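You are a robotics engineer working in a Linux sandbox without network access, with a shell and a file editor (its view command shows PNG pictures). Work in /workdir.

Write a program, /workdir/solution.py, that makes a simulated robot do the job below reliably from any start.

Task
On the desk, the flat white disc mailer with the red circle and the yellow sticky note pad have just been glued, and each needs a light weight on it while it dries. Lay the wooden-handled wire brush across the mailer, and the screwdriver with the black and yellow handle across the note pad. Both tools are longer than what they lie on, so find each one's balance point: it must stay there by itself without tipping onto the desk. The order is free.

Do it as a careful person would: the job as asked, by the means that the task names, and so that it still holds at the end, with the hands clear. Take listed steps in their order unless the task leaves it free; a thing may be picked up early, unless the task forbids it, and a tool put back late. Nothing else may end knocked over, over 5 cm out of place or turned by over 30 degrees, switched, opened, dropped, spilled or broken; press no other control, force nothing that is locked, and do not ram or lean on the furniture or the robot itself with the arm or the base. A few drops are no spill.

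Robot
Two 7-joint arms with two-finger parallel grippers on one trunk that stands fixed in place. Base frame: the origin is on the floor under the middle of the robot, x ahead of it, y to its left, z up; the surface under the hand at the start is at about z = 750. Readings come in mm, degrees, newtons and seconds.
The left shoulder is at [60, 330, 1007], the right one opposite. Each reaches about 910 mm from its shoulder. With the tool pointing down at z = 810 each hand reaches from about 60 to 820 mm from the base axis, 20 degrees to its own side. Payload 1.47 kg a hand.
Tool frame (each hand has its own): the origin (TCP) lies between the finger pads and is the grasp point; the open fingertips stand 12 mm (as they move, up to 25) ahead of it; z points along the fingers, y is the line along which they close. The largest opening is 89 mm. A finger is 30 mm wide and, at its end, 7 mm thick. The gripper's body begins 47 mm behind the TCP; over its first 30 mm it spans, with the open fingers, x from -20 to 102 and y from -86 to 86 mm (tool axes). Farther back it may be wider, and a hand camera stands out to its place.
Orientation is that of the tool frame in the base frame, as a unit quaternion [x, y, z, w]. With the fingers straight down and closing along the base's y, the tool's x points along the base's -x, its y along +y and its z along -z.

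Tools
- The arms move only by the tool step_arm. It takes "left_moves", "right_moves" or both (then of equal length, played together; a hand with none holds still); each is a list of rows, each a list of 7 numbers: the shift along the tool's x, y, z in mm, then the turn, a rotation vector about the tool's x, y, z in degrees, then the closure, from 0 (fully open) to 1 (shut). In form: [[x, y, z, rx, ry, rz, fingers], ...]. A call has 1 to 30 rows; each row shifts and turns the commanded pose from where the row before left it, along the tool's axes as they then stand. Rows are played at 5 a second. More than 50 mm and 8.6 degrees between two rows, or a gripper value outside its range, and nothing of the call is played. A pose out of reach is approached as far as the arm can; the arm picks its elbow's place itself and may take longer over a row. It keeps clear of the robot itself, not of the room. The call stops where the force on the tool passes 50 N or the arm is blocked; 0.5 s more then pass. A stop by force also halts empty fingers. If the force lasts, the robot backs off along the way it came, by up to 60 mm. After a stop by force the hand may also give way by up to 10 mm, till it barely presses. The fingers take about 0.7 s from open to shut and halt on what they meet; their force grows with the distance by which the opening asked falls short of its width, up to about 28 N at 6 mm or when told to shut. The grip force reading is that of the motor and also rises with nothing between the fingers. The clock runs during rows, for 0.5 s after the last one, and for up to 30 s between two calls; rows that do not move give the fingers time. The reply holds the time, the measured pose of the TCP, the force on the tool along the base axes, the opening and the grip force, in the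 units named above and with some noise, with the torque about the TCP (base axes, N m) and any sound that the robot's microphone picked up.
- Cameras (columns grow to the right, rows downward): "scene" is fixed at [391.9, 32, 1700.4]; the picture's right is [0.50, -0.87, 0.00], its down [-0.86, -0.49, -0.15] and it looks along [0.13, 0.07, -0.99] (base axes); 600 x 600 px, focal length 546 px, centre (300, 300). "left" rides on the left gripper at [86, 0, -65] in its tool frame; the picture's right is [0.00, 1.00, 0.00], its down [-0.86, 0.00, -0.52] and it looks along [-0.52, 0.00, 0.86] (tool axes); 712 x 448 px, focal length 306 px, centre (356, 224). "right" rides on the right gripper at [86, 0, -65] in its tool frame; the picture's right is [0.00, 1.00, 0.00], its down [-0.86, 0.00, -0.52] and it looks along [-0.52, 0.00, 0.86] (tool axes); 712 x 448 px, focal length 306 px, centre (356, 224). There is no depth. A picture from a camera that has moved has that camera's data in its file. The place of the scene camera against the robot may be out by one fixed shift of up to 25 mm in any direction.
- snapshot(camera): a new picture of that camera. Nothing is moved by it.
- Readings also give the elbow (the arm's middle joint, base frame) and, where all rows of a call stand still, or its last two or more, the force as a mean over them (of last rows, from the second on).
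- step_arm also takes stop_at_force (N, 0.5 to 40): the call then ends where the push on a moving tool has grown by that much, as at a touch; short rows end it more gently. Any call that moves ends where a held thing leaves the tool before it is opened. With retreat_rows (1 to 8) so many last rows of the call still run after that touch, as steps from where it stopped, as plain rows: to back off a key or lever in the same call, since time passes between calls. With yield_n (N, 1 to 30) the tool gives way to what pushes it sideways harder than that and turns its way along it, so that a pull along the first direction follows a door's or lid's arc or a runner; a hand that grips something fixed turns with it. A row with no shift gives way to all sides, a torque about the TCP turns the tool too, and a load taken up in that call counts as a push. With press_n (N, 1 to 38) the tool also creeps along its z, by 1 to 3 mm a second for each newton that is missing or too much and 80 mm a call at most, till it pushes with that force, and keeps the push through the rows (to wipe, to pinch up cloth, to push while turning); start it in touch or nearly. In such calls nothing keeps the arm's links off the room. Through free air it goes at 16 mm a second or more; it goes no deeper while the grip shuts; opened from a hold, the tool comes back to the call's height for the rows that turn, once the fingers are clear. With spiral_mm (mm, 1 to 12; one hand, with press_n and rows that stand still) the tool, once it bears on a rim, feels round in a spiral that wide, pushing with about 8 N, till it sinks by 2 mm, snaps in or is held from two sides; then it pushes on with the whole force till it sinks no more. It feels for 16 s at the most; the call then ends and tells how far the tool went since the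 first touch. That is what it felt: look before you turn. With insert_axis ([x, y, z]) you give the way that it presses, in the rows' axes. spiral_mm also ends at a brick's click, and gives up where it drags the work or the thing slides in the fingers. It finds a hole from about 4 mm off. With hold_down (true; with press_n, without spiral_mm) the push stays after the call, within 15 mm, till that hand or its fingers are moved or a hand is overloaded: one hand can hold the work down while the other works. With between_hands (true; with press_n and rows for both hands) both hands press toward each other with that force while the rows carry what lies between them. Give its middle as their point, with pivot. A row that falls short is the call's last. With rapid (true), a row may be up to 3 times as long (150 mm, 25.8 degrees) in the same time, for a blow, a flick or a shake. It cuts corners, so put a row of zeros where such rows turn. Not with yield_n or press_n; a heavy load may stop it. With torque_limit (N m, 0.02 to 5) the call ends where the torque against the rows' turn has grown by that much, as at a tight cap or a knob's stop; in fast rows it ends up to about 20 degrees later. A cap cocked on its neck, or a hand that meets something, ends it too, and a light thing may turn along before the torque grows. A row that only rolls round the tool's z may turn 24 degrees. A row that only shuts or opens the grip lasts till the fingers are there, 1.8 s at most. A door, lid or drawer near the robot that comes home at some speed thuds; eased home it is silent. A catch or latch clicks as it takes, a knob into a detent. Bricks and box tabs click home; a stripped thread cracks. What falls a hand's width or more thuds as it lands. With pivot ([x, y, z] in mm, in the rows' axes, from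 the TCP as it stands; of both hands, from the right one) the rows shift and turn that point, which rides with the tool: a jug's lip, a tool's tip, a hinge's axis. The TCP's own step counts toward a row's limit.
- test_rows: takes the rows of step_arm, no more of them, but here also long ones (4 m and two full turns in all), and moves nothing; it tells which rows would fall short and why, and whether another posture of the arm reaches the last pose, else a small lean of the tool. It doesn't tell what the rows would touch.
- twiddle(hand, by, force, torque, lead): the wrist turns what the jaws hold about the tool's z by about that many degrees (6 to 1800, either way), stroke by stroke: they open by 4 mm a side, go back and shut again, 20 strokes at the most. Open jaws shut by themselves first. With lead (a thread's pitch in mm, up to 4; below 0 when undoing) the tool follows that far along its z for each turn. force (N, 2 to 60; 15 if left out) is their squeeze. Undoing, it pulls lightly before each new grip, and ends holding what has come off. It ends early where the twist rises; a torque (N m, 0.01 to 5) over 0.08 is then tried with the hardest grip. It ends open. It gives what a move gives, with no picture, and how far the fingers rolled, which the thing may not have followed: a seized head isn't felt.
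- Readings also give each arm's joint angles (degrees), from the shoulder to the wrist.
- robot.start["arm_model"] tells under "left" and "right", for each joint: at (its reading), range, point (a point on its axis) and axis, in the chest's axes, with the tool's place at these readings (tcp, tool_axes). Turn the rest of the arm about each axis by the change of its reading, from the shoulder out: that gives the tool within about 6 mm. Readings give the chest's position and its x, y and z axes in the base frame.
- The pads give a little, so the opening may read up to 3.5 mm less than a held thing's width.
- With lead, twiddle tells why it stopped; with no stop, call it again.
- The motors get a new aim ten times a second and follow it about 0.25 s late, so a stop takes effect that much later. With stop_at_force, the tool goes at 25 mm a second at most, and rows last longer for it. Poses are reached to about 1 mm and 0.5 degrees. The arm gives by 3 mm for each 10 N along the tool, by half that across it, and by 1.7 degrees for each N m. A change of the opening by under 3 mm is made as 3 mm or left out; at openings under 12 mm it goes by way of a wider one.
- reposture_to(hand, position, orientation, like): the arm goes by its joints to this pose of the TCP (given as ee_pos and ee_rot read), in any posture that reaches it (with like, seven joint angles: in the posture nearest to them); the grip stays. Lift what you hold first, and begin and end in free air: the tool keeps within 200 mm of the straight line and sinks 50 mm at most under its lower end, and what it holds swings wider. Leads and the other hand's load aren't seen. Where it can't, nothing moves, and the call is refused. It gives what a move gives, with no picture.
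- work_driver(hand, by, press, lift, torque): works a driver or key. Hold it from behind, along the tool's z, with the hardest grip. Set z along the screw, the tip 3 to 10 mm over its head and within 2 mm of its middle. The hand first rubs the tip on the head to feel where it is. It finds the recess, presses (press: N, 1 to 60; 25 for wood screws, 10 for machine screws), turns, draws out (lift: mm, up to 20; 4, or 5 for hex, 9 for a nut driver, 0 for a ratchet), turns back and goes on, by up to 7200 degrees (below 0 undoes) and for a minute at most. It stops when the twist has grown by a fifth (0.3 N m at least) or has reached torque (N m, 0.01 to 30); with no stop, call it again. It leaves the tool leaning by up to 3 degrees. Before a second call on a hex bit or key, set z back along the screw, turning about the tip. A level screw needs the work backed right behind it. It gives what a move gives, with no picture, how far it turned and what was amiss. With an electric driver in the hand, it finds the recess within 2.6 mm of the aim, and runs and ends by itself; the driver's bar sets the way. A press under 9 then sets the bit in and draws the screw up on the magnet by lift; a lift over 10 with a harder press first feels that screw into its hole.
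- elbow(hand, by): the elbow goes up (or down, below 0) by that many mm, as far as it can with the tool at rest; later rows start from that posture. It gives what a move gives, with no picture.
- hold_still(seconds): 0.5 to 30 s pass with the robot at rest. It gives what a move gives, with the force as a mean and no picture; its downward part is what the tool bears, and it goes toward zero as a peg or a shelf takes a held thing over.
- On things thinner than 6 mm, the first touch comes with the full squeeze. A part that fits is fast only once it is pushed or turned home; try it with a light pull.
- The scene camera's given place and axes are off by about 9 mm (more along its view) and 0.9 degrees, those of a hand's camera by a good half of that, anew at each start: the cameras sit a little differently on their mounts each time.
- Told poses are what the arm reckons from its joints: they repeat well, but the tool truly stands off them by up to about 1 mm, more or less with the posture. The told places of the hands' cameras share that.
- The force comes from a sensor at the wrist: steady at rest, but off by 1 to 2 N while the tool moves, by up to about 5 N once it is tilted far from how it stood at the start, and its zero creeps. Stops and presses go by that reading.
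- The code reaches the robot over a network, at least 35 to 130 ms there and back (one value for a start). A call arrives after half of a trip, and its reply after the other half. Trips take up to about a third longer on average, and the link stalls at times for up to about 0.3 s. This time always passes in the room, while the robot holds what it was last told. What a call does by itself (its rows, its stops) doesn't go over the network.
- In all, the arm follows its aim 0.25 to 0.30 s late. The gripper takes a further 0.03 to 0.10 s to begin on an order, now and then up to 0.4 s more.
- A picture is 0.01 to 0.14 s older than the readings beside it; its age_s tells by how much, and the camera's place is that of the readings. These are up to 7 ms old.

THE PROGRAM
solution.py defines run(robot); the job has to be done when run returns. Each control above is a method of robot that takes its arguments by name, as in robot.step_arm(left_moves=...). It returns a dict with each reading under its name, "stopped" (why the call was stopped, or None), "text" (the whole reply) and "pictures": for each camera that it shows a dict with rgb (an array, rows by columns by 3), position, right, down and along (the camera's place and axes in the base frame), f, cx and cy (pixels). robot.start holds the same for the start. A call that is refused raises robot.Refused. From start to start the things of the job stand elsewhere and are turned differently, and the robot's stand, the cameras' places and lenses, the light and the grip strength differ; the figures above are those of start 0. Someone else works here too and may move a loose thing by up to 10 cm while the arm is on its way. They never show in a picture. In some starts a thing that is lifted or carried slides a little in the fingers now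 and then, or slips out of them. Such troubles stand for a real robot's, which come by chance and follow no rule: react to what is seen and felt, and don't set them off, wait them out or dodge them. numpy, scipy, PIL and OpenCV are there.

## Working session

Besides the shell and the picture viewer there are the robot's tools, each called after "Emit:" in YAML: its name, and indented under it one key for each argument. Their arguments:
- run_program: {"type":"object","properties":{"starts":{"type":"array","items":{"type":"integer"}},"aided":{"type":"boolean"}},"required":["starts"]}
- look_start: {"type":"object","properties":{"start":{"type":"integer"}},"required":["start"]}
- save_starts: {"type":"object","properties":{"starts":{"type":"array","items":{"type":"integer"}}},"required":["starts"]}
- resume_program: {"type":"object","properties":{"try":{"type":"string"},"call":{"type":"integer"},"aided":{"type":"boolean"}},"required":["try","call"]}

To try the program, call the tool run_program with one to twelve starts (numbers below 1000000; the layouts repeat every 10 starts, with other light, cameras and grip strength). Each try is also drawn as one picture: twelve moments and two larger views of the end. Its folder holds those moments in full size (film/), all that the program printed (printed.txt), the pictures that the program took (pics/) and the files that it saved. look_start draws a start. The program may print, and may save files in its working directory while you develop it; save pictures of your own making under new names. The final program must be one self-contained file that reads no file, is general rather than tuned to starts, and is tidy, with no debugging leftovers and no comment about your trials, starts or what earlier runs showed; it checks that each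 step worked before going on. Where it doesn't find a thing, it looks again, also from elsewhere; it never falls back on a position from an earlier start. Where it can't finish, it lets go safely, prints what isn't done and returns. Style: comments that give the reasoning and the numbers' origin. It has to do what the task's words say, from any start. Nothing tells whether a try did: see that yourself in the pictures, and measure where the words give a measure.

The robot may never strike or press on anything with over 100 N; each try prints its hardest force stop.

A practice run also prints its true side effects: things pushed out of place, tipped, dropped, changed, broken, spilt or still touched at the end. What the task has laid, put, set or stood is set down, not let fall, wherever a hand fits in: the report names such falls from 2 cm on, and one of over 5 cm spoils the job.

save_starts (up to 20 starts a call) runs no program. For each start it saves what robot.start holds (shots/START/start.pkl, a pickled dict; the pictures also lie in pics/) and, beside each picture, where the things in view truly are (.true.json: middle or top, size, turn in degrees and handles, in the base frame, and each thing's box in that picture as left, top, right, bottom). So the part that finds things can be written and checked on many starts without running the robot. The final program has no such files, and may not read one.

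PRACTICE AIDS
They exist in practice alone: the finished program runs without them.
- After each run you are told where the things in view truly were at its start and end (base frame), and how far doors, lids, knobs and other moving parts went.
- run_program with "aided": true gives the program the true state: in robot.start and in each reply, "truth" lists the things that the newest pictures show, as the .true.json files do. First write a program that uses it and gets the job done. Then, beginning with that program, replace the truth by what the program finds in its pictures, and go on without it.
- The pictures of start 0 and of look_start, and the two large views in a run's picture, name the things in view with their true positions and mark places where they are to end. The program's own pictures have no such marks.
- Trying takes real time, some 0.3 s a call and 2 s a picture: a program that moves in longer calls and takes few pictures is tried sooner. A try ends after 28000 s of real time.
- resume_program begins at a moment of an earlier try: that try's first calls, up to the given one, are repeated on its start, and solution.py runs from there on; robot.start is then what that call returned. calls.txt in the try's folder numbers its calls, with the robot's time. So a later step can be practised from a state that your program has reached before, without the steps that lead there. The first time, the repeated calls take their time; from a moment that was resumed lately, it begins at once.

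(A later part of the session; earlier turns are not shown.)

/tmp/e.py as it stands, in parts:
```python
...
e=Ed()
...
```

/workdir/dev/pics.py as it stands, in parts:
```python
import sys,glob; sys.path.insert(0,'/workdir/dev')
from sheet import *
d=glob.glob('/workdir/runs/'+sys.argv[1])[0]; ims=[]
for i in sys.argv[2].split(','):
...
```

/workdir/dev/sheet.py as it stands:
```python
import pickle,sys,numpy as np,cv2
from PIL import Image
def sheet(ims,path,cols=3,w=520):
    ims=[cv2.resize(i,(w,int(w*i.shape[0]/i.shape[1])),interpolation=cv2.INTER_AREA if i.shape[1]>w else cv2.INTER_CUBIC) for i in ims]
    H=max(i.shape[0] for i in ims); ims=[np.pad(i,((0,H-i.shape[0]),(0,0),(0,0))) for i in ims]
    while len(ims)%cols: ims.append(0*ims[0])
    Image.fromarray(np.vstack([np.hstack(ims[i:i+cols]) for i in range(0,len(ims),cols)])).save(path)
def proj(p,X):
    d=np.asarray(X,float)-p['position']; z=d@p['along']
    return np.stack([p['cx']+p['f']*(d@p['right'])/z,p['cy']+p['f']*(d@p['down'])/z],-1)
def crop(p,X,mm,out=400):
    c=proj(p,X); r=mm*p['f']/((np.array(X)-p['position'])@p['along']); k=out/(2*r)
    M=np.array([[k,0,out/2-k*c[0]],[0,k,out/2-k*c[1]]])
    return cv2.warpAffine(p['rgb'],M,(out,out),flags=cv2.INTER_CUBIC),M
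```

View /tmp/s.png

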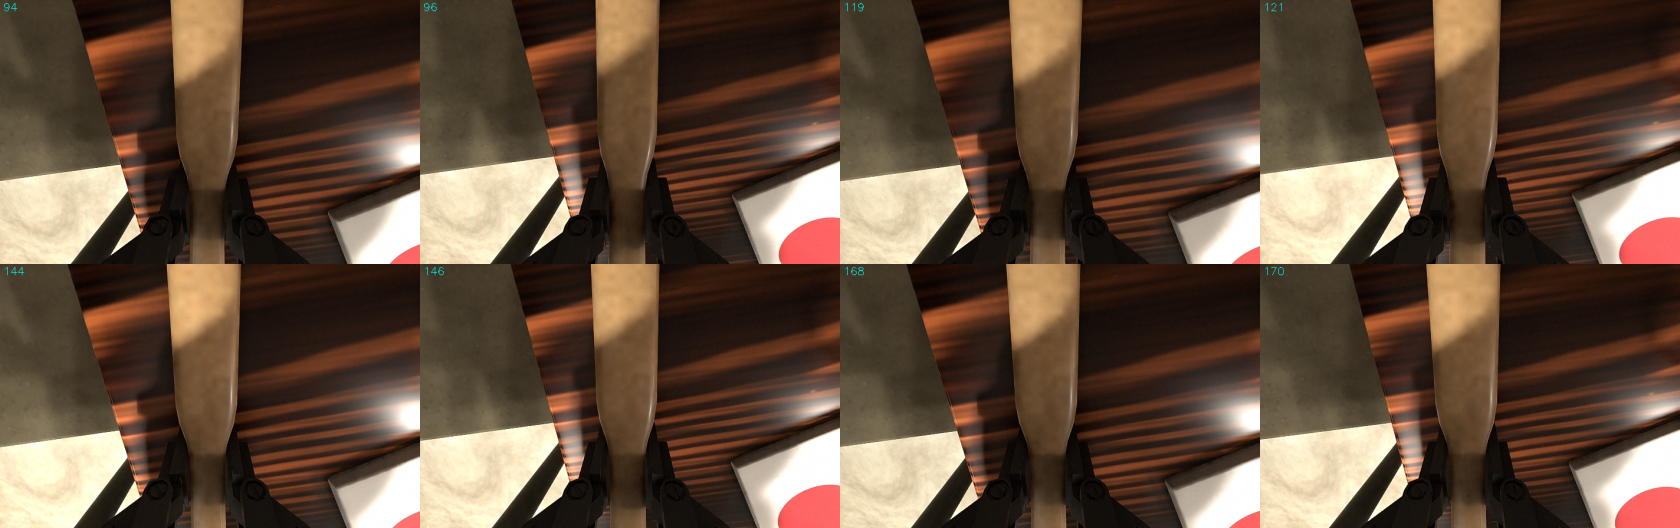

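Emit:
run_program:
  starts: [7310,20451,33872,48013,59264,61795,77126,84937,90358,412879]

```text
start 7310: the program ran to its end; ended at 195 s after 127 calls; force stops 0; side effects: none; picture: runs/031_start7310/film.png
truly, at the start (base frame, mm): flat screwdriver middle [469.0, 165.0, 765.0], turned 92.0 degrees; sticky note pad middle [448.0, -13.0, 753.0], turned -44.0 degrees; wire brush middle [742.0, 184.0, 770.0], turned -10.0 degrees; disc mailer middle [712.0, 30.0, 756.0], turned 116.0 degrees; audio mixer mic level knob middle [583.0, -130.0, 788.0], turned to 0.0 degrees (shut 0.0, open 270.0); audio mixer mic pan knob middle [608.0, -130.0, 791.0], turned to 135.0 degrees (shut 0.0, open 270.0); audio mixer guest level knob middle [583.0, -168.0, 788.0], turned to 0.0 degrees (shut 0.0, open 270.0); audio mixer mic bass knob middle [633.0, -130.0, 794.0], turned to 135.0 degrees (shut 0.0, open 270.0); audio mixer guest pan knob middle [608.0, -168.0, 791.0], turned to 135.0 degrees (shut 0.0, open 270.0); audio mixer guest bass knob middle [633.0, -168.0, 794.0], turned to 135.0 degrees (shut 0.0, open 270.0); audio mixer deck level knob middle [583.0, -206.0, 788.0], turned to 0.0 degrees (shut 0.0, open 270.0); audio mixer mic treble knob middle [659.0, -130.0, 797.0], turned to 135.0 degrees (shut 0.0, open 270.0); audio mixer deck pan knob middle [608.0, -206.0, 791.0], turned to 135.0 degrees (shut 0.0, open 270.0); audio mixer guest treble knob middle [659.0, -168.0, 797.0], turned to 135.0 degrees (shut 0.0, open 270.0); audio mixer deck bass knob middle [633.0, -206.0, 794.0], turned to 135.0 degrees (shut 0.0, open 270.0); audio mixer mic gain knob middle [684.0, -130.0, 800.0], turned to 0.0 degrees (shut 0.0, open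 270.0)
truly, at the end (base frame, mm): flat screwdriver middle [442.0, 4.0, 771.0], turned 150.0 degrees; sticky note pad middle [448.0, -13.0, 753.0], turned -44.0 degrees; wire brush middle [679.0, 36.0, 782.0], turned -10.0 degrees; disc mailer middle [712.0, 30.0, 756.0], turned 116.0 degrees; remote control power key middle [714.0, 423.0, 976.0], slid to -0.0 (shut 0.0, open 3.0)
truly, parts that move: audio mixer mic level knob turns from 0 (shut) to 270 (open) degrees: 0 at the start, 0 to 0 on the way, 0 at the end; audio mixer mic pan knob turns from 0 (shut) to 270 (open) degrees: 135 at the start, 135 to 135 on the way, 135 at the end; audio mixer guest level knob turns from 0 (shut) to 270 (open) degrees: 0 at the start, 0 to 0 on the way, 0 at the end; audio mixer mic bass knob turns from 0 (shut) to 270 (open) degrees: 135 at the start, 135 to 135 on the way, 135 at the end; audio mixer guest pan knob turns from 0 (shut) to 270 (open) degrees: 135 at the start, 135 to 135 on the way, 135 at the end; audio mixer guest bass knob turns from 0 (shut) to 270 (open) degrees: 135 at the start, 135 to 135 on the way, 135 at the end; audio mixer deck level knob turns from 0 (shut) to 270 (open) degrees: 0 at the start, 0 to 0 on the way, 0 at the end; audio mixer mic treble knob turns from 0 (shut) to 270 (open) degrees: 135 at the start, 135 to 135 on the way, 135 at the end
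Setback: the wire brush slid in the fingers.
Done: the screwdriver across the note pad.
Done: the wire brush across the disc mailer.

start 20451: the program ran to its end; ended at 171 s after 106 calls; force stops 0; side effects: none; picture: runs/031_start20451/film.png
truly, at the start (base frame, mm): flat screwdriver middle [389.0, 116.0, 765.0], turned 81.0 degrees; sticky note pad middle [400.0, -300.0, 753.0], turned 73.0 degrees; wire brush middle [506.0, 99.0, 770.0], turned -114.0 degrees; disc mailer middle [697.0, -8.0, 756.0], turned 11.0 degrees; mixer deck plug middle [684.0, -256.0, 832.0], turned -90.0 degrees; mixer computer plug middle [684.0, -294.0, 832.0], turned -90.0 degrees; mixer mic plug middle [684.0, -180.0, 832.0], turned -90.0 degrees; audio mixer deck gain knob middle [634.0, -256.0, 800.0], turned to 135.0 degrees (shut 0.0, open 270.0); audio mixer guest gain knob middle [634.0, -218.0, 800.0], turned to 0.0 degrees (shut 0.0, open 270.0); audio mixer deck treble knob middle [609.0, -256.0, 797.0], turned to 135.0 degrees (shut 0.0, open 270.0); audio mixer guest treble knob middle [609.0, -218.0, 797.0], turned to 135.0 degrees (shut 0.0, open 270.0); audio mixer computer gain knob middle [634.0, -294.0, 800.0], turned to 135.0 degrees (shut 0.0, open 270.0); audio mixer deck bass knob middle [583.0, -256.0, 794.0], turned to 135.0 degrees (shut 0.0, open 270.0); audio mixer guest bass knob middle [583.0, -218.0, 794.0], turned to 135.0 degrees (shut 0.0, open 270.0); audio mixer mic gain knob middle [634.0, -180.0, 800.0], turned to 0.0 degrees (shut 0.0, open 270.0); audio mixer computer treble knob middle [609.0, -294.0, 797.0], turned to 135.0 degrees (shut 0.0, open 270.0)
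truly, at the end (base frame, mm): flat screwdriver middle [395.0, -278.0, 771.0], turned 58.0 degrees; sticky note pad middle [400.0, -300.0, 753.0], turned 73.0 degrees; wire brush middle [709.0, 28.0, 782.0], turned -110.0 degrees; disc mailer middle [697.0, -8.0, 756.0], turned 11.0 degrees; audio mixer main fader middle [559.0, -372.0, 792.0], slid to 30.0 (shut 0.0, open 60.0); audio mixer computer level knob middle [533.0, -294.0, 788.0], turned to 135.0 degrees (shut 0.0, open 270.0); audio mixer computer pan knob middle [558.0, -294.0, 791.0], turned to 135.0 degrees (shut 0.0, open 270.0); audio mixer deck level knob middle [533.0, -256.0, 788.0], turned to 0.0 degrees (shut 0.0, open 270.0); audio mixer computer bass knob middle [583.0, -294.0, 794.0], turned to 135.0 degrees (shut 0.0, open 270.0); audio mixer deck pan knob middle [558.0, -256.0, 791.0], turned to 135.0 degrees (shut 0.0, open 270.0)
truly, parts that move: audio mixer deck gain knob turns from 0 (shut) to 270 (open) degrees: 135 at the start, 135 to 135 on the way, 135 at the end; audio mixer guest gain knob turns from 0 (shut) to 270 (open) degrees: 0 at the start, 0 to 0 on the way, 0 at the end; audio mixer deck treble knob turns from 0 (shut) to 270 (open) degrees: 135 at the start, 135 to 135 on the way, 135 at the end; audio mixer guest treble knob turns from 0 (shut) to 270 (open) degrees: 135 at the start, 135 to 135 on the way, 135 at the end; audio mixer computer gain knob turns from 0 (shut) to 270 (open) degrees: 135 at the start, 135 to 135 on the way, 135 at the end; audio mixer deck bass knob turns from 0 (shut) to 270 (open) degrees: 135 at the start, 135 to 135 on the way, 135 at the end; audio mixer guest bass knob turns from 0 (shut) to 270 (open) degrees: 135 at the start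, 135 to 135 on the way, 135 at the end; audio mixer mic gain knob turns from 0 (shut) to 270 (open) degrees: 0 at the start, 0 to 0 on the way, 0 at the end
Done: the screwdriver across the note pad.
Done: the wire brush across the disc mailer.

start 33872: the program ran to its end; ended at 158 s after 101 calls; force stops 0; side effects: none; picture: runs/031_start33872/film.png
truly, at the start (base frame, mm): flat screwdriver middle [483.0, 131.0, 765.0], turned -173.0 degrees; sticky note pad middle [469.0, -189.0, 753.0], turned -74.0 degrees; wire brush middle [803.0, 134.0, 770.0], turned -9.0 degrees; disc mailer middle [689.0, -41.0, 756.0], turned 108.0 degrees; audio mixer mic level knob middle [583.0, -180.0, 788.0], turned to 0.0 degrees (shut 0.0, open 270.0); audio mixer guest level knob middle [583.0, -218.0, 788.0], turned to 0.0 degrees (shut 0.0, open 270.0); audio mixer mic pan knob middle [608.0, -180.0, 791.0], turned to 135.0 degrees (shut 0.0, open 270.0); audio mixer guest pan knob middle [608.0, -218.0, 791.0], turned to 135.0 degrees (shut 0.0, open 270.0); audio mixer deck level knob middle [583.0, -256.0, 788.0], turned to 0.0 degrees (shut 0.0, open 270.0); audio mixer mic bass knob middle [633.0, -180.0, 794.0], turned to 135.0 degrees (shut 0.0, open 270.0); audio mixer deck pan knob middle [608.0, -256.0, 791.0], turned to 135.0 degrees (shut 0.0, open 270.0); audio mixer guest bass knob middle [633.0, -218.0, 794.0], turned to 135.0 degrees (shut 0.0, open 270.0); audio mixer computer level knob middle [583.0, -294.0, 788.0], turned to 135.0 degrees (shut 0.0, open 270.0); audio mixer mic treble knob middle [659.0, -180.0, 797.0], turned to 135.0 degrees (shut 0.0, open 270.0); audio mixer deck bass knob middle [633.0, -256.0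, 794.0], turned to 135.0 degrees (shut 0.0, open 270.0); audio mixer computer pan knob middle [608.0, -294.0, 791.0], turned to 135.0 degrees (shut 0.0, open 270.0)
truly, at the end (base frame, mm): flat screwdriver middle [472.0, -171.0, 771.0], turned 122.0 degrees; sticky note pad middle [469.0, -189.0, 753.0], turned -74.0 degrees; wire brush middle [660.0, -36.0, 782.0], turned -10.0 degrees; disc mailer middle [689.0, -41.0, 756.0], turned 108.0 degrees; audio mixer main fader middle [609.0, -372.0, 792.0], slid to 30.0 (shut 0.0, open 60.0); audio mixer computer level knob middle [583.0, -294.0, 788.0], turned to 135.0 degrees (shut 0.0, open 270.0)
truly, parts that move: audio mixer mic level knob turns from 0 (shut) to 270 (open) degrees: 0 at the start, 0 to 0 on the way, 0 at the end; audio mixer guest level knob turns from 0 (shut) to 270 (open) degrees: 0 at the start, 0 to 0 on the way, 0 at the end; audio mixer mic pan knob turns from 0 (shut) to 270 (open) degrees: 135 at the start, 135 to 135 on the way, 135 at the end; audio mixer guest pan knob turns from 0 (shut) to 270 (open) degrees: 135 at the start, 135 to 135 on the way, 135 at the end; audio mixer deck level knob turns from 0 (shut) to 270 (open) degrees: 0 at the start, 0 to 0 on the way, 0 at the end; audio mixer mic bass knob turns from 0 (shut) to 270 (open) degrees: 135 at the start, 135 to 135 on the way, 135 at the end; audio mixer deck pan knob turns from 0 (shut) to 270 (open) degrees: 135 at the start, 135 to 135 on the way, 135 at the end; audio mixer guest bass knob turns from 0 (shut) to 270 (open) degrees: 135 at the start, 135 to 135 on the way, 135 at the end
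Done: the screwdriver across the note pad.
Done: the wire brush across the disc mailer.

start 48013: the program ran to its end; ended at 225 s after 142 calls; force stops 0; side effects: none; picture: runs/031_start48013/film.png
truly, at the start (base frame, mm): flat screwdriver middle [387.0, 106.0, 765.0], turned 91.0 degrees; sticky note pad middle [351.0, -159.0, 753.0], turned -34.0 degrees; wire brush middle [629.0, 202.0, 770.0], turned 11.0 degrees; disc mailer middle [521.0, 54.0, 756.0], turned -174.0 degrees; remote control power key middle [614.0, 423.0, 976.0], slid to -0.0 (shut 0.0, open 3.0); remote control input key middle [651.0, 416.0, 976.0], slid to -0.0 (shut 0.0, open 3.0); audio mixer mic level knob middle [483.0, -130.0, 788.0], turned to 0.0 degrees (shut 0.0, open 270.0); audio mixer mic pan knob middle [508.0, -130.0, 791.0], turned to 135.0 degrees (shut 0.0, open 270.0); audio mixer guest level knob middle [483.0, -168.0, 788.0], turned to 0.0 degrees (shut 0.0, open 270.0); audio mixer guest pan knob middle [508.0, -168.0, 791.0], turned to 135.0 degrees (shut 0.0, open 270.0); audio mixer mic bass knob middle [533.0, -130.0, 794.0], turned to 135.0 degrees (shut 0.0, open 270.0); audio mixer guest bass knob middle [533.0, -168.0, 794.0], turned to 135.0 degrees (shut 0.0, open 270.0); audio mixer deck level knob middle [483.0, -206.0, 788.0], turned to 0.0 degrees (shut 0.0, open 270.0); audio mixer mic treble knob middle [559.0, -130.0, 797.0], turned to 135.0 degrees (shut 0.0, open 270.0); remote control louder key middle [685.0, 410.0, 976.0], slid to -0.0 (shut 0.0, open 3.0); remote control middle [685.0, 410.0, 963.0], turned 80.0 degrees
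truly, at the end (base frame, mm): flat screwdriver middle [342.0, -141.0, 771.0], turned 160.0 degrees; sticky note pad middle [351.0, -159.0, 753.0], turned -34.0 degrees; wire brush middle [487.0, 47.0, 782.0], turned 10.0 degrees; disc mailer middle [521.0, 54.0, 756.0], turned -174.0 degrees; remote control power key middle [614.0, 423.0, 976.0], slid to -0.0 (shut 0.0, open 3.0); remote control input key middle [651.0, 416.0, 976.0], slid to -0.0 (shut 0.0, open 3.0); audio mixer main fader middle [509.0, -322.0, 792.0], slid to 30.0 (shut 0.0, open 60.0); audio mixer computer level knob middle [483.0, -244.0, 788.0], turned to 135.0 degrees (shut 0.0, open 270.0); remote control louder key middle [685.0, 410.0, 976.0], slid to -0.0 (shut 0.0, open 3.0); audio mixer computer pan knob middle [508.0, -244.0, 791.0], turned to 135.0 degrees (shut 0.0, open 270.0); remote control middle [685.0, 410.0, 963.0], turned 80.0 degrees; audio mixer phones knob middle [579.0, -322.0, 799.0], turned to 0.0 degrees (shut 0.0, open 270.0); audio mixer deck level knob middle [483.0, -206.0, 788.0], turned to 0.0 degrees (shut 0.0, open 270.0); audio mixer computer bass knob middle [533.0, -244.0, 794.0], turned to 135.0 degrees (shut 0.0, open 270.0); audio mixer deck pan knob middle [508.0, -206.0, 791.0], turned to 135.0 degrees (shut 0.0, open 270.0); audio mixer phantom key middle [582.0, -287.0, 796.0], slid to -0.0 (shut 0.0, open 3.0)
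truly, parts that move: remote control power key slides from 0 (shut) to 3 (open) mm: -0 at the start, -0 to -0 on the way, -0 at the end; remote control input key slides from 0 (shut) to 3 (open) mm: -0 at the start, -0 to -0 on the way, -0 at the end; audio mixer mic level knob turns from 0 (shut) to 270 (open) degrees: 0 at the start, 0 to 0 on the way, 0 at the end; audio mixer mic pan knob turns from 0 (shut) to 270 (open) degrees: 135 at the start, 135 to 135 on the way, 135 at the end; audio mixer guest level knob turns from 0 (shut) to 270 (open) degrees: 0 at the start, 0 to 0 on the way, 0 at the end; audio mixer guest pan knob turns from 0 (shut) to 270 (open) degrees: 135 at the start, 135 to 135 on the way, 135 at the end; audio mixer mic bass knob turns from 0 (shut) to 270 (open) degrees: 135 at the start, 135 to 135 on the way, 135 at the end; audio mixer guest bass knob turns from 0 (shut) to 270 (open) degrees: 135 at the start, 135 to 135 on the way, 135 at the end
Setback: the left hand did not arrive (stopped in row 7 (left hand): the held thing left the tool; the commanded pose is now the measured one).
Setback: the left hand did not arrive (stopped in row 7 (left hand): the held thing left the tool; the commanded pose is now the measured one).
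Done: the screwdriver across the note pad.
Done: the wire brush across the disc mailer.

start 59264: the program ran to its end; ended at 294 s after 186 calls; force stops 0; side effects: none; picture: runs/031_start59264/film.png
truly, at the start (base frame, mm): flat screwdriver middle [442.0, 39.0, 765.0], turned -110.0 degrees; sticky note pad middle [488.0, -270.0, 753.0], turned 95.0 degrees; wire brush middle [775.0, 186.0, 770.0], turned 7.0 degrees; disc mailer middle [586.0, 41.0, 756.0], turned 177.0 degrees; audio mixer main fader middle [609.0, -322.0, 792.0], slid to 30.0 (shut 0.0, open 60.0); audio mixer computer level knob middle [583.0, -244.0, 788.0], turned to 135.0 degrees (shut 0.0, open 270.0); audio mixer computer pan knob middle [608.0, -244.0, 791.0], turned to 135.0 degrees (shut 0.0, open 270.0); audio mixer computer bass knob middle [633.0, -244.0, 794.0], turned to 135.0 degrees (shut 0.0, open 270.0); audio mixer deck level knob middle [583.0, -206.0, 788.0], turned to 0.0 degrees (shut 0.0, open 270.0); audio mixer deck pan knob middle [608.0, -206.0, 791.0], turned to 135.0 degrees (shut 0.0, open 270.0); audio mixer computer treble knob middle [659.0, -244.0, 797.0], turned to 135.0 degrees (shut 0.0, open 270.0); audio mixer deck bass knob middle [633.0, -206.0, 794.0], turned to 135.0 degrees (shut 0.0, open 270.0); audio mixer phones knob middle [679.0, -322.0, 799.0], turned to 0.0 degrees (shut 0.0, open 270.0); audio mixer phantom key middle [682.0, -287.0, 796.0], slid to -0.0 (shut 0.0, open 3.0); audio mixer deck treble knob middle [659.0, -206.0, 797.0], turned to 135.0 degrees (shut 0.0, open 270.0); audio mixer guest level knob middle [583.0, -168.0, 788.0], turned to 0.0 degrees (shut 0.0, open 270.0)
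truly, at the end (base frame, mm): flat screwdriver middle [482.0, -289.0, 771.0], turned -69.0 degrees; sticky note pad middle [488.0, -270.0, 753.0], turned 95.0 degrees; wire brush middle [550.0, 33.0, 782.0], turned 10.0 degrees; disc mailer middle [586.0, 41.0, 756.0], turned 177.0 degrees
truly, parts that move: audio mixer main fader slides from 0 (shut) to 60 (open) mm: 30 at the start, 30 to 30 on the way, 30 at the end; audio mixer computer level knob turns from 0 (shut) to 270 (open) degrees: 135 at the start, 135 to 135 on the way, 135 at the end; audio mixer computer pan knob turns from 0 (shut) to 270 (open) degrees: 135 at the start, 135 to 135 on the way, 135 at the end; audio mixer computer bass knob turns from 0 (shut) to 270 (open) degrees: 135 at the start, 135 to 135 on the way, 135 at the end; audio mixer deck level knob turns from 0 (shut) to 270 (open) degrees: 0 at the start, 0 to 0 on the way, 0 at the end; audio mixer deck pan knob turns from 0 (shut) to 270 (open) degrees: 135 at the start, 135 to 135 on the way, 135 at the end; audio mixer computer treble knob turns from 0 (shut) to 270 (open) degrees: 135 at the start, 135 to 135 on the way, 135 at the end; audio mixer deck bass knob turns from 0 (shut) to 270 (open) degrees: 135 at the start, 135 to 135 on the way, 135 at the end
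Setback: the left hand did not arrive (stopped in row 4 (left hand): the held thing left the tool; the commanded pose is now the measured one).
Setback: the left hand did not arrive (stopped in row 8 (left hand): the held thing left the tool; the commanded pose is now the measured one).
Setback: the wire brush slid in the fingers.
Done: the screwdriver across the note pad.
Done: the wire brush across the disc mailer.

start 61795: the program ran to its end; ended at 160 s after 102 calls; force stops 0; side effects: none; picture: runs/031_start61795/film.png
truly, at the start (base frame, mm): flat screwdriver middle [339.0, 66.0, 765.0], turned -70.0 degrees; sticky note pad middle [428.0, -96.0, 753.0], turned 98.0 degrees; wire brush middle [624.0, 147.0, 770.0], turned -6.0 degrees; disc mailer middle [597.0, -41.0, 756.0], turned 97.0 degrees; mixer mic plug middle [634.0, -180.0, 832.0], turned -90.0 degrees; audio mixer mic gain knob middle [584.0, -180.0, 800.0], turned to 0.0 degrees (shut 0.0, open 270.0); audio mixer mic treble knob middle [559.0, -180.0, 797.0], turned to 135.0 degrees (shut 0.0, open 270.0); audio mixer mic bass knob middle [533.0, -180.0, 794.0], turned to 135.0 degrees (shut 0.0, open 270.0); audio mixer guest gain knob middle [584.0, -218.0, 800.0], turned to 0.0 degrees (shut 0.0, open 270.0); audio mixer guest treble knob middle [559.0, -218.0, 797.0], turned to 135.0 degrees (shut 0.0, open 270.0); mixer deck plug middle [634.0, -256.0, 832.0], turned -90.0 degrees; audio mixer guest bass knob middle [533.0, -218.0, 794.0], turned to 135.0 degrees (shut 0.0, open 270.0); audio mixer mic pan knob middle [508.0, -180.0, 791.0], turned to 135.0 degrees (shut 0.0, open 270.0); audio mixer deck gain knob middle [584.0, -256.0, 800.0],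 turned to 135.0 degrees (shut 0.0, open 270.0); audio mixer guest pan knob middle [508.0, -218.0, 791.0], turned to 135.0 degrees (shut 0.0, open 270.0); audio mixer deck treble knob middle [559.0, -256.0, 797.0], turned to 135.0 degrees (shut 0.0, open 270.0)
truly, at the end (base frame, mm): flat screwdriver middle [418.0, -116.0, 771.0], turned -76.0 degrees; sticky note pad middle [428.0, -96.0, 753.0], turned 98.0 degrees; wire brush middle [562.0, -35.0, 782.0], turned -10.0 degrees; disc mailer middle [597.0, -41.0, 756.0], turned 97.0 degrees; audio mixer main fader middle [509.0, -372.0, 792.0], slid to 30.0 (shut 0.0, open 60.0); audio mixer computer level knob middle [483.0, -294.0, 788.0], turned to 135.0 degrees (shut 0.0, open 270.0); audio mixer computer pan knob middle [508.0, -294.0, 791.0], turned to 135.0 degrees (shut 0.0, open 270.0); audio mixer deck level knob middle [483.0, -256.0, 788.0], turned to 0.0 degrees (shut 0.0, open 270.0); audio mixer computer bass knob middle [533.0, -294.0, 794.0], turned to 135.0 degrees (shut 0.0, open 270.0); audio mixer deck pan knob middle [508.0, -256.0, 791.0], turned to 135.0 degrees (shut 0.0, open 270.0); audio mixer phones knob middle [579.0, -372.0, 799.0], turned to 0.0 degrees (shut 0.0, open 270.0); audio mixer guest level knob middle [483.0, -218.0, 788.0], turned to 0.0 degrees (shut 0.0, open 270.0); audio mixer computer treble knob middle [559.0, -294.0, 797.0], turned to 135.0 degrees (shut 0.0, open 270.0); audio mixer deck bass knob middle [533.0, -256.0, 794.0], turned to 135.0 degrees (shut 0.0, open 270.0); audio mixer phantom key middle [582.0, -337.0, 796.0], slid to -0.0 (shut 0.0, open 3.0); audio mixer guest pan knob middle [508.0, -218.0, 791.0], turned to 135.0 degrees (shut 0.0, open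 270.0)
truly, parts that move: audio mixer mic gain knob turns from 0 (shut) to 270 (open) degrees: 0 at the start, 0 to 0 on the way, 0 at the end; audio mixer mic treble knob turns from 0 (shut) to 270 (open) degrees: 135 at the start, 135 to 135 on the way, 135 at the end; audio mixer mic bass knob turns from 0 (shut) to 270 (open) degrees: 135 at the start, 135 to 135 on the way, 135 at the end; audio mixer guest gain knob turns from 0 (shut) to 270 (open) degrees: 0 at the start, 0 to 0 on the way, 0 at the end; audio mixer guest treble knob turns from 0 (shut) to 270 (open) degrees: 135 at the start, 135 to 135 on the way, 135 at the end; audio mixer guest bass knob turns from 0 (shut) to 270 (open) degrees: 135 at the start, 135 to 135 on the way, 135 at the end; audio mixer mic pan knob turns from 0 (shut) to 270 (open) degrees: 135 at the start, 135 to 135 on the way, 135 at the end; audio mixer deck gain knob turns from 0 (shut) to 270 (open) degrees: 135 at the start, 135 to 135 on the way, 135 at the end
Done: the screwdriver across the note pad.
Done: the wire brush across the disc mailer.

start 77126: the program ran to its end; ended at 182 s after 117 calls; force stops 0; side effects: none; picture: runs/031_start77126/film.png
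truly, at the start (base frame, mm): flat screwdriver middle [396.0, -21.0, 765.0], turned 79.0 degrees; sticky note pad middle [446.0, -320.0, 753.0], turned -62.0 degrees; wire brush middle [719.0, 117.0, 770.0], turned -179.0 degrees; disc mailer middle [599.0, -67.0, 756.0], turned 36.0 degrees; audio mixer guest level knob middle [533.0, -268.0, 788.0], turned to 0.0 degrees (shut 0.0, open 270.0); audio mixer mic level knob middle [533.0, -230.0, 788.0], turned to 0.0 degrees (shut 0.0, open 270.0); audio mixer deck level knob middle [533.0, -306.0, 788.0], turned to 0.0 degrees (shut 0.0, open 270.0); audio mixer guest pan knob middle [558.0, -268.0, 791.0], turned to 135.0 degrees (shut 0.0, open 270.0); audio mixer mic pan knob middle [558.0, -230.0, 791.0], turned to 135.0 degrees (shut 0.0, open 270.0); audio mixer deck pan knob middle [558.0, -306.0, 791.0], turned to 135.0 degrees (shut 0.0, open 270.0); audio mixer computer level knob middle [533.0, -344.0, 788.0], turned to 135.0 degrees (shut 0.0, open 270.0); audio mixer guest bass knob middle [583.0, -268.0, 794.0], turned to 135.0 degrees (shut 0.0, open 270.0); audio mixer computer pan knob middle [558.0, -344.0, 791.0], turned to 135.0 degrees (shut 0.0, open 270.0); audio mixer mic bass knob middle [583.0, -230.0, 794.0], turned to 135.0 degrees (shut 0.0, open 270.0); audio mixer deck bass knob middle [583.0, -306.0, 794.0], turned to 135.0 degrees (shut 0.0, open 270.0); audio mixer computer bass knob middle [583.0, -344.0, 794.0], turned to 135.0 degrees (shut 0.0, open 270.0)
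truly, at the end (base frame, mm): flat screwdriver middle [442.0, -270.0, 771.0], turned -74.0 degrees; sticky note pad middle [427.0, -260.0, 753.0], turned -59.0 degrees; wire brush middle [636.0, -67.0, 782.0], turned 180.0 degrees; disc mailer middle [599.0, -67.0, 756.0], turned 36.0 degrees; audio mixer computer level knob middle [533.0, -344.0, 788.0], turned to 135.0 degrees (shut 0.0, open 270.0); audio mixer main fader middle [559.0, -422.0, 792.0], slid to 30.0 (shut 0.0, open 60.0); audio mixer deck level knob middle [533.0, -306.0, 788.0], turned to 0.0 degrees (shut 0.0, open 270.0); audio mixer computer pan knob middle [558.0, -344.0, 791.0], turned to 135.0 degrees (shut 0.0, open 270.0); remote control power key middle [664.0, 323.0, 976.0], slid to -0.0 (shut 0.0, open 3.0); audio mixer deck pan knob middle [558.0, -306.0, 791.0], turned to 135.0 degrees (shut 0.0, open 270.0); audio mixer guest level knob middle [533.0, -268.0, 788.0], turned to 0.0 degrees (shut 0.0, open 270.0); audio mixer computer bass knob middle [583.0, -344.0, 794.0], turned to 135.0 degrees (shut 0.0, open 270.0); audio mixer guest pan knob middle [558.0, -268.0, 791.0], turned to 135.0 degrees (shut 0.0, open 270.0); audio mixer deck bass knob middle [583.0, -306.0, 794.0], turned to 135.0 degrees (shut 0.0, open 270.0); audio mixer mic level knob middle [533.0, -230.0, 788.0], turned to 0.0 degrees (shut 0.0, open 270.0); audio mixer computer treble knob middle [609.0, -344.0, 797.0], turned to 135.0 degrees (shut 0.0, open 270.0)
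truly, parts that move: audio mixer guest level knob turns from 0 (shut) to 270 (open) degrees: 0 at the start, 0 to 0 on the way, 0 at the end; audio mixer mic level knob turns from 0 (shut) to 270 (open) degrees: 0 at the start, 0 to 0 on the way, 0 at the end; audio mixer deck level knob turns from 0 (shut) to 270 (open) degrees: 0 at the start, 0 to 0 on the way, 0 at the end; audio mixer guest pan knob turns from 0 (shut) to 270 (open) degrees: 135 at the start, 135 to 135 on the way, 135 at the end; audio mixer mic pan knob turns from 0 (shut) to 270 (open) degrees: 135 at the start, 135 to 135 on the way, 135 at the end; audio mixer deck pan knob turns from 0 (shut) to 270 (open) degrees: 135 at the start, 135 to 135 on the way, 135 at the end; audio mixer computer level knob turns from 0 (shut) to 270 (open) degrees: 135 at the start, 135 to 135 on the way, 135 at the end; audio mixer guest bass knob turns from 0 (shut) to 270 (open) degrees: 135 at the start, 135 to 135 on the way, 135 at the end
Done: the screwdriver across the note pad.
Done: the wire brush across the disc mailer.

start 84937: the program ran to its end; ended at 172 s after 109 calls; force stops 0; side effects: none; picture: runs/031_start84937/film.png
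truly, at the start (base frame, mm): flat screwdriver middle [470.0, 30.0, 765.0], turned 90.0 degrees; sticky note pad middle [461.0, -188.0, 753.0], turned 143.0 degrees; wire brush middle [706.0, 94.0, 770.0], turned -9.0 degrees; disc mailer middle [622.0, -32.0, 756.0], turned 180.0 degrees; audio mixer guest level knob middle [583.0, -218.0, 788.0], turned to 0.0 degrees (shut 0.0, open 270.0); audio mixer mic level knob middle [583.0, -180.0, 788.0], turned to 0.0 degrees (shut 0.0, open 270.0); audio mixer deck level knob middle [583.0, -256.0, 788.0], turned to 0.0 degrees (shut 0.0, open 270.0); audio mixer computer level knob middle [583.0, -294.0, 788.0], turned to 135.0 degrees (shut 0.0, open 270.0); audio mixer guest pan knob middle [608.0, -218.0, 791.0], turned to 135.0 degrees (shut 0.0, open 270.0); audio mixer mic pan knob middle [608.0, -180.0, 791.0], turned to 135.0 degrees (shut 0.0, open 270.0); audio mixer deck pan knob middle [608.0, -256.0, 791.0], turned to 135.0 degrees (shut 0.0, open 270.0); audio mixer computer pan knob middle [608.0, -294.0, 791.0], turned to 135.0 degrees (shut 0.0, open 270.0); audio mixer guest bass knob middle [633.0, -218.0, 794.0], turned to 135.0 degrees (shut 0.0, open 270.0); audio mixer mic bass knob middle [633.0, -180.0, 794.0], turned to 135.0 degrees (shut 0.0, open 270.0); audio mixer deck bass knob middle [633.0, -256.0, 794.0], turned to 135.0 degrees (shut 0.0, open 270.0); audio mixer computer bass knob middle [633.0, -294.0, 794.0], turned to 135.0 degrees (shut 0.0, open 270.0)
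truly, at the end (base frame, mm): flat screwdriver middle [439.0, -184.0, 771.0], turned 129.0 degrees; sticky note pad middle [461.0, -187.0, 753.0], turned 143.0 degrees; wire brush middle [586.0, -27.0, 782.0], turned -10.0 degrees; disc mailer middle [622.0, -32.0, 756.0], turned 180.0 degrees; audio mixer main fader middle [609.0, -372.0, 792.0], slid to 30.0 (shut 0.0, open 60.0); audio mixer computer level knob middle [583.0, -294.0, 788.0], turned to 135.0 degrees (shut 0.0, open 270.0)
truly, parts that move: audio mixer guest level knob turns from 0 (shut) to 270 (open) degrees: 0 at the start, 0 to 0 on the way, 0 at the end; audio mixer mic level knob turns from 0 (shut) to 270 (open) degrees: 0 at the start, 0 to 0 on the way, 0 at the end; audio mixer deck level knob turns from 0 (shut) to 270 (open) degrees: 0 at the start, 0 to 0 on the way, 0 at the end; audio mixer computer level knob turns from 0 (shut) to 270 (open) degrees: 135 at the start, 135 to 135 on the way, 135 at the end; audio mixer guest pan knob turns from 0 (shut) to 270 (open) degrees: 135 at the start, 135 to 135 on the way, 135 at the end; audio mixer mic pan knob turns from 0 (shut) to 270 (open) degrees: 135 at the start, 135 to 135 on the way, 135 at the end; audio mixer deck pan knob turns from 0 (shut) to 270 (open) degrees: 135 at the start, 135 to 135 on the way, 135 at the end; audio mixer computer pan knob turns from 0 (shut) to 270 (open) degrees: 135 at the start, 135 to 135 on the way, 135 at the end
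Done: the screwdriver across the note pad.
Done: the wire brush across the disc mailer.

start 90358: the program ran to its end; ended at 183 s after 115 calls; force stops 0; side effects: none; picture: runs/031_start90358/film.png
truly, at the start (base frame, mm): flat screwdriver middle [405.0, -58.0, 765.0], turned -82.0 degrees; sticky note pad middle [387.0, -350.0, 753.0], turned 23.0 degrees; wire brush middle [616.0, 156.0, 770.0], turned 0.0 degrees; disc mailer middle [588.0, -15.0, 756.0], turned -158.0 degrees; audio mixer main fader middle [559.0, -372.0, 792.0], slid to 30.0 (shut 0.0, open 60.0); audio mixer phones knob middle [629.0, -372.0, 799.0], turned to 0.0 degrees (shut 0.0, open 270.0); audio mixer computer bass knob middle [583.0, -294.0, 794.0], turned to 135.0 degrees (shut 0.0, open 270.0); mixer output plug middle [684.0, -337.0, 832.0], turned -90.0 degrees; audio mixer computer pan knob middle [558.0, -294.0, 791.0], turned to 135.0 degrees (shut 0.0, open 270.0); audio mixer computer treble knob middle [609.0, -294.0, 797.0], turned to 135.0 degrees (shut 0.0, open 270.0); audio mixer phantom key middle [632.0, -337.0, 796.0], slid to -0.0 (shut 0.0, open 3.0); audio mixer computer level knob middle [533.0, -294.0, 788.0], turned to 135.0 degrees (shut 0.0, open 270.0); audio mixer computer gain knob middle [634.0, -294.0, 800.0], turned to 135.0 degrees (shut 0.0, open 270.0); mixer computer plug middle [684.0, -294.0, 832.0], turned -90.0 degrees; audio mixer deck bass knob middle [583.0, -256.0, 794.0], turned to 135.0 degrees (shut 0.0, open 270.0); audio mixer deck pan knob middle [558.0, -256.0, 791.0], turned to 135.0 degrees (shut 0.0, open 270.0)
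truly, at the end (base frame, mm): flat screwdriver middle [368.0, -350.0, 771.0], turned -141.0 degrees; sticky note pad middle [387.0, -350.0, 753.0], turned 23.0 degrees; wire brush middle [551.0, -15.0, 782.0], turned 0.0 degrees; disc mailer middle [588.0, -15.0, 756.0], turned -158.0 degrees; remote control power key middle [664.0, 373.0, 976.0], slid to -0.0 (shut 0.0, open 3.0); audio mixer main fader middle [559.0, -372.0, 792.0], slid to 30.0 (shut 0.0, open 60.0); audio mixer computer level knob middle [533.0, -294.0, 788.0], turned to 135.0 degrees (shut 0.0, open 270.0); audio mixer computer pan knob middle [558.0, -294.0, 791.0], turned to 135.0 degrees (shut 0.0, open 270.0); audio mixer deck level knob middle [533.0, -256.0, 788.0], turned to 0.0 degrees (shut 0.0, open 270.0); remote control input key middle [701.0, 366.0, 976.0], slid to -0.0 (shut 0.0, open 3.0); audio mixer computer bass knob middle [583.0, -294.0, 794.0], turned to 135.0 degrees (shut 0.0, open 270.0); audio mixer deck pan knob middle [558.0, -256.0, 791.0], turned to 135.0 degrees (shut 0.0, open 270.0)
truly, parts that move: audio mixer main fader slides from 0 (shut) to 60 (open) mm: 30 at the start, 30 to 30 on the way, 30 at the end; audio mixer phones knob turns from 0 (shut) to 270 (open) degrees: 0 at the start, 0 to 0 on the way, 0 at the end; audio mixer computer bass knob turns from 0 (shut) to 270 (open) degrees: 135 at the start, 135 to 135 on the way, 135 at the end; audio mixer computer pan knob turns from 0 (shut) to 270 (open) degrees: 135 at the start, 135 to 135 on the way, 135 at the end; audio mixer computer treble knob turns from 0 (shut) to 270 (open) degrees: 135 at the start, 135 to 135 on the way, 135 at the end; audio mixer phantom key slides from 0 (shut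) to 3 (open) mm: -0 at the start, -0 to -0 on the way, -0 at the end; audio mixer computer level knob turns from 0 (shut) to 270 (open) degrees: 135 at the start, 135 to 135 on the way, 135 at the end; audio mixer computer gain knob turns from 0 (shut) to 270 (open) degrees: 135 at the start, 135 to 135 on the way, 135 at the end
Done: the screwdriver across the note pad.
Done: the wire brush across the disc mailer.

start 412879: the program ran to its end; ended at 175 s after 110 calls; force stops 0; side effects: none; picture: runs/031_start412879/film.png
truly, at the start (base frame, mm): flat screwdriver middle [420.0, 30.0, 765.0], turned 90.0 degrees; sticky note pad middle [437.0, -184.0, 753.0], turned -26.0 degrees; wire brush middle [729.0, 125.0, 770.0], turned -179.0 degrees; disc mailer middle [643.0, -13.0, 756.0], turned 149.0 degrees; remote control input key middle [701.0, 366.0, 976.0], slid to -0.0 (shut 0.0, open 3.0); remote control louder key middle [735.0, 360.0, 976.0], slid to -0.0 (shut 0.0, open 3.0); remote control middle [735.0, 360.0, 963.0], turned 80.0 degrees; audio mixer guest level knob middle [533.0, -218.0, 788.0], turned to 0.0 degrees (shut 0.0, open 270.0); audio mixer mic level knob middle [533.0, -180.0, 788.0], turned to 0.0 degrees (shut 0.0, open 270.0); audio mixer deck level knob middle [533.0, -256.0, 788.0], turned to 0.0 degrees (shut 0.0, open 270.0); remote control quieter key middle [769.0, 354.0, 976.0], slid to -0.0 (shut 0.0, open 3.0); audio mixer guest pan knob middle [558.0, -218.0, 791.0], turned to 135.0 degrees (shut 0.0, open 270.0); audio mixer mic pan knob middle [558.0, -180.0, 791.0], turned to 135.0 degrees (shut 0.0, open 270.0); audio mixer computer level knob middle [533.0, -294.0, 788.0], turned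 to 135.0 degrees (shut 0.0, open 270.0); audio mixer deck pan knob middle [558.0, -256.0, 791.0], turned to 135.0 degrees (shut 0.0, open 270.0); audio mixer guest bass knob middle [583.0, -218.0, 794.0], turned to 135.0 degrees (shut 0.0, open 270.0)
truly, at the end (base frame, mm): flat screwdriver middle [451.0, -187.0, 771.0], turned -67.0 degrees; sticky note pad middle [436.0, -184.0, 753.0], turned -27.0 degrees; wire brush middle [680.0, -13.0, 782.0], turned 180.0 degrees; disc mailer middle [643.0, -13.0, 756.0], turned 149.0 degrees; audio mixer main fader middle [559.0, -372.0, 792.0], slid to 30.0 (shut 0.0, open 60.0); audio mixer computer level knob middle [533.0, -294.0, 788.0], turned to 135.0 degrees (shut 0.0, open 270.0); audio mixer computer pan knob middle [558.0, -294.0, 791.0], turned to 135.0 degrees (shut 0.0, open 270.0); audio mixer deck level knob middle [533.0, -256.0, 788.0], turned to 0.0 degrees (shut 0.0, open 270.0); remote control input key middle [701.0, 366.0, 976.0], slid to -0.0 (shut 0.0, open 3.0); audio mixer computer bass knob middle [583.0, -294.0, 794.0], turned to 135.0 degrees (shut 0.0, open 270.0); audio mixer deck pan knob middle [558.0, -256.0, 791.0], turned to 135.0 degrees (shut 0.0, open 270.0); audio mixer guest level knob middle [533.0, -218.0, 788.0], turned to 0.0 degrees (shut 0.0, open 270.0)
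truly, parts that move: remote control input key slides from 0 (shut) to 3 (open) mm: -0 at the start, -0 to -0 on the way, -0 at the end; remote control louder key slides from 0 (shut) to 3 (open) mm: -0 at the start, -0 to -0 on the way, -0 at the end; audio mixer guest level knob turns from 0 (shut) to 270 (open) degrees: 0 at the start, 0 to 0 on the way, 0 at the end; audio mixer mic level knob turns from 0 (shut) to 270 (open) degrees: 0 at the start, 0 to 0 on the way, 0 at the end; audio mixer deck level knob turns from 0 (shut) to 270 (open) degrees: 0 at the start, 0 to 0 on the way, 0 at the end; remote control quieter key slides from 0 (shut) to 3 (open) mm: -0 at the start, -0 to -0 on the way, -0 at the end; audio mixer guest pan knob turns from 0 (shut) to 270 (open) degrees: 135 at the start, 135 to 135 on the way, 135 at the end; audio mixer mic pan knob turns from 0 (shut) to 270 (open) degrees: 135 at the start, 135 to 135 on the way, 135 at the end
Done: the screwdriver across the note pad.
Done: the wire brush across the disc mailer.
```

```bash
cd /workdir && for r in 77126 48013 59264; do echo $r; ls runs/031_start$r/pics | grep png | sed 's/.png//' | tr '\n' ' '; echo; done
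cat > dev/ends.py <<'E'
import sys,glob,json; sys.path.insert(0,'/workdir/dev')
from sheet import *
ims=[]
for pat in sys.argv[1:]:
  for d in sorted(glob.glob('/workdir/runs/'+pat),key=lambda d:d[-1]):
    f=sorted(glob.glob(d+'/pics/*_scene.png'))[-1]
    p={k:np.array(v) for k,v in json.load(open(f[:-4]+'.json')).items() if not isinstance(v,(str,dict))}
    p['rgb']=np.array(Image.open(f).convert('RGB'))
    im,_=crop(p,[530,-130,750],340,340); cv2.putText(im,d.split('start')[-1],(5,18),0,0.6,(0,255,255),2); ims.append(im)
sheet(ims,'/tmp/e.png',5,340)
E
cat runs/031_start77126/pics/000_scene.json | head -c 600; python3 dev/ends.py '030_*' '031_*'
```

```text
77126
000_left 000_right 000_scene 003_left 007_right 008_scene 012_right 016_scene 020_right 023_right 027_right 031_right 036_right 038_right 041_right 043_right 046_right 048_right 050_right 053_right 055_right 058_right 060_right 062_right 065_right 067_right 069_right 072_right 074_right 076_right 079_right 083_right 089_right 093_scene 097_left 100_left 102_left 107_left 109_left 111_left 113_left 116_left 118_left 120_left 122_left 124_left 127_left 129_left 132_left 138_left 142_scene 
48013
000_left 000_right 000_scene 003_left 007_right 008_scene 012_right 016_scene 020_left 023_left 027_left 029_left 034_left 037_left 045_scene 049_left 052_left 056_left 058_left 063_left 066_left 073_scene 077_left 079_left 083_left 085_left 090_left 092_left 095_left 097_left 099_left 101_left 103_left 106_left 108_left 110_left 114_left 120_left 123_scene 126_left 129_left 131_left 136_left 138_left 140_left 142_left 144_left 146_left 149_left 151_left 153_left 155_left 157_left 161_left 166_left 170_scene 
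59264
000_left 000_right 000_scene 003_left 007_right 008_scene 012_right 016_scene 020_right 022_right 026_right 035_left 040_left 042_left 044_left 047_left 055_scene 059_left 062_left 066_left 068_left 073_left 076_left 083_scene 087_left 089_left 093_left 095_left 100_left 102_left 105_left 107_left 109_left 111_left 113_left 115_left 118_left 120_left 122_left 124_left 126_left 129_left 132_left 138_left 142_scene 145_left 148_left 150_left 155_left 157_left 167_scene 170_left 173_left 175_left 179_left 181_left 184_left 186_left 188_left 190_left 192_left 194_left 196_left 198_left 200_left 203_left 205_left 207_left 210_left 216_left 219_scene 
{"position": [761.9, -334.3, 1707.7], "right": [0.8071, 0.5904, 0.0], "down": [0.5255, -0.7184, -0.4557], "along": [-0.269, 0.3678, -0.8901], "f": 689.5, "cx": 300.0, "cy": 300.0, "age_s": 0.054}
```

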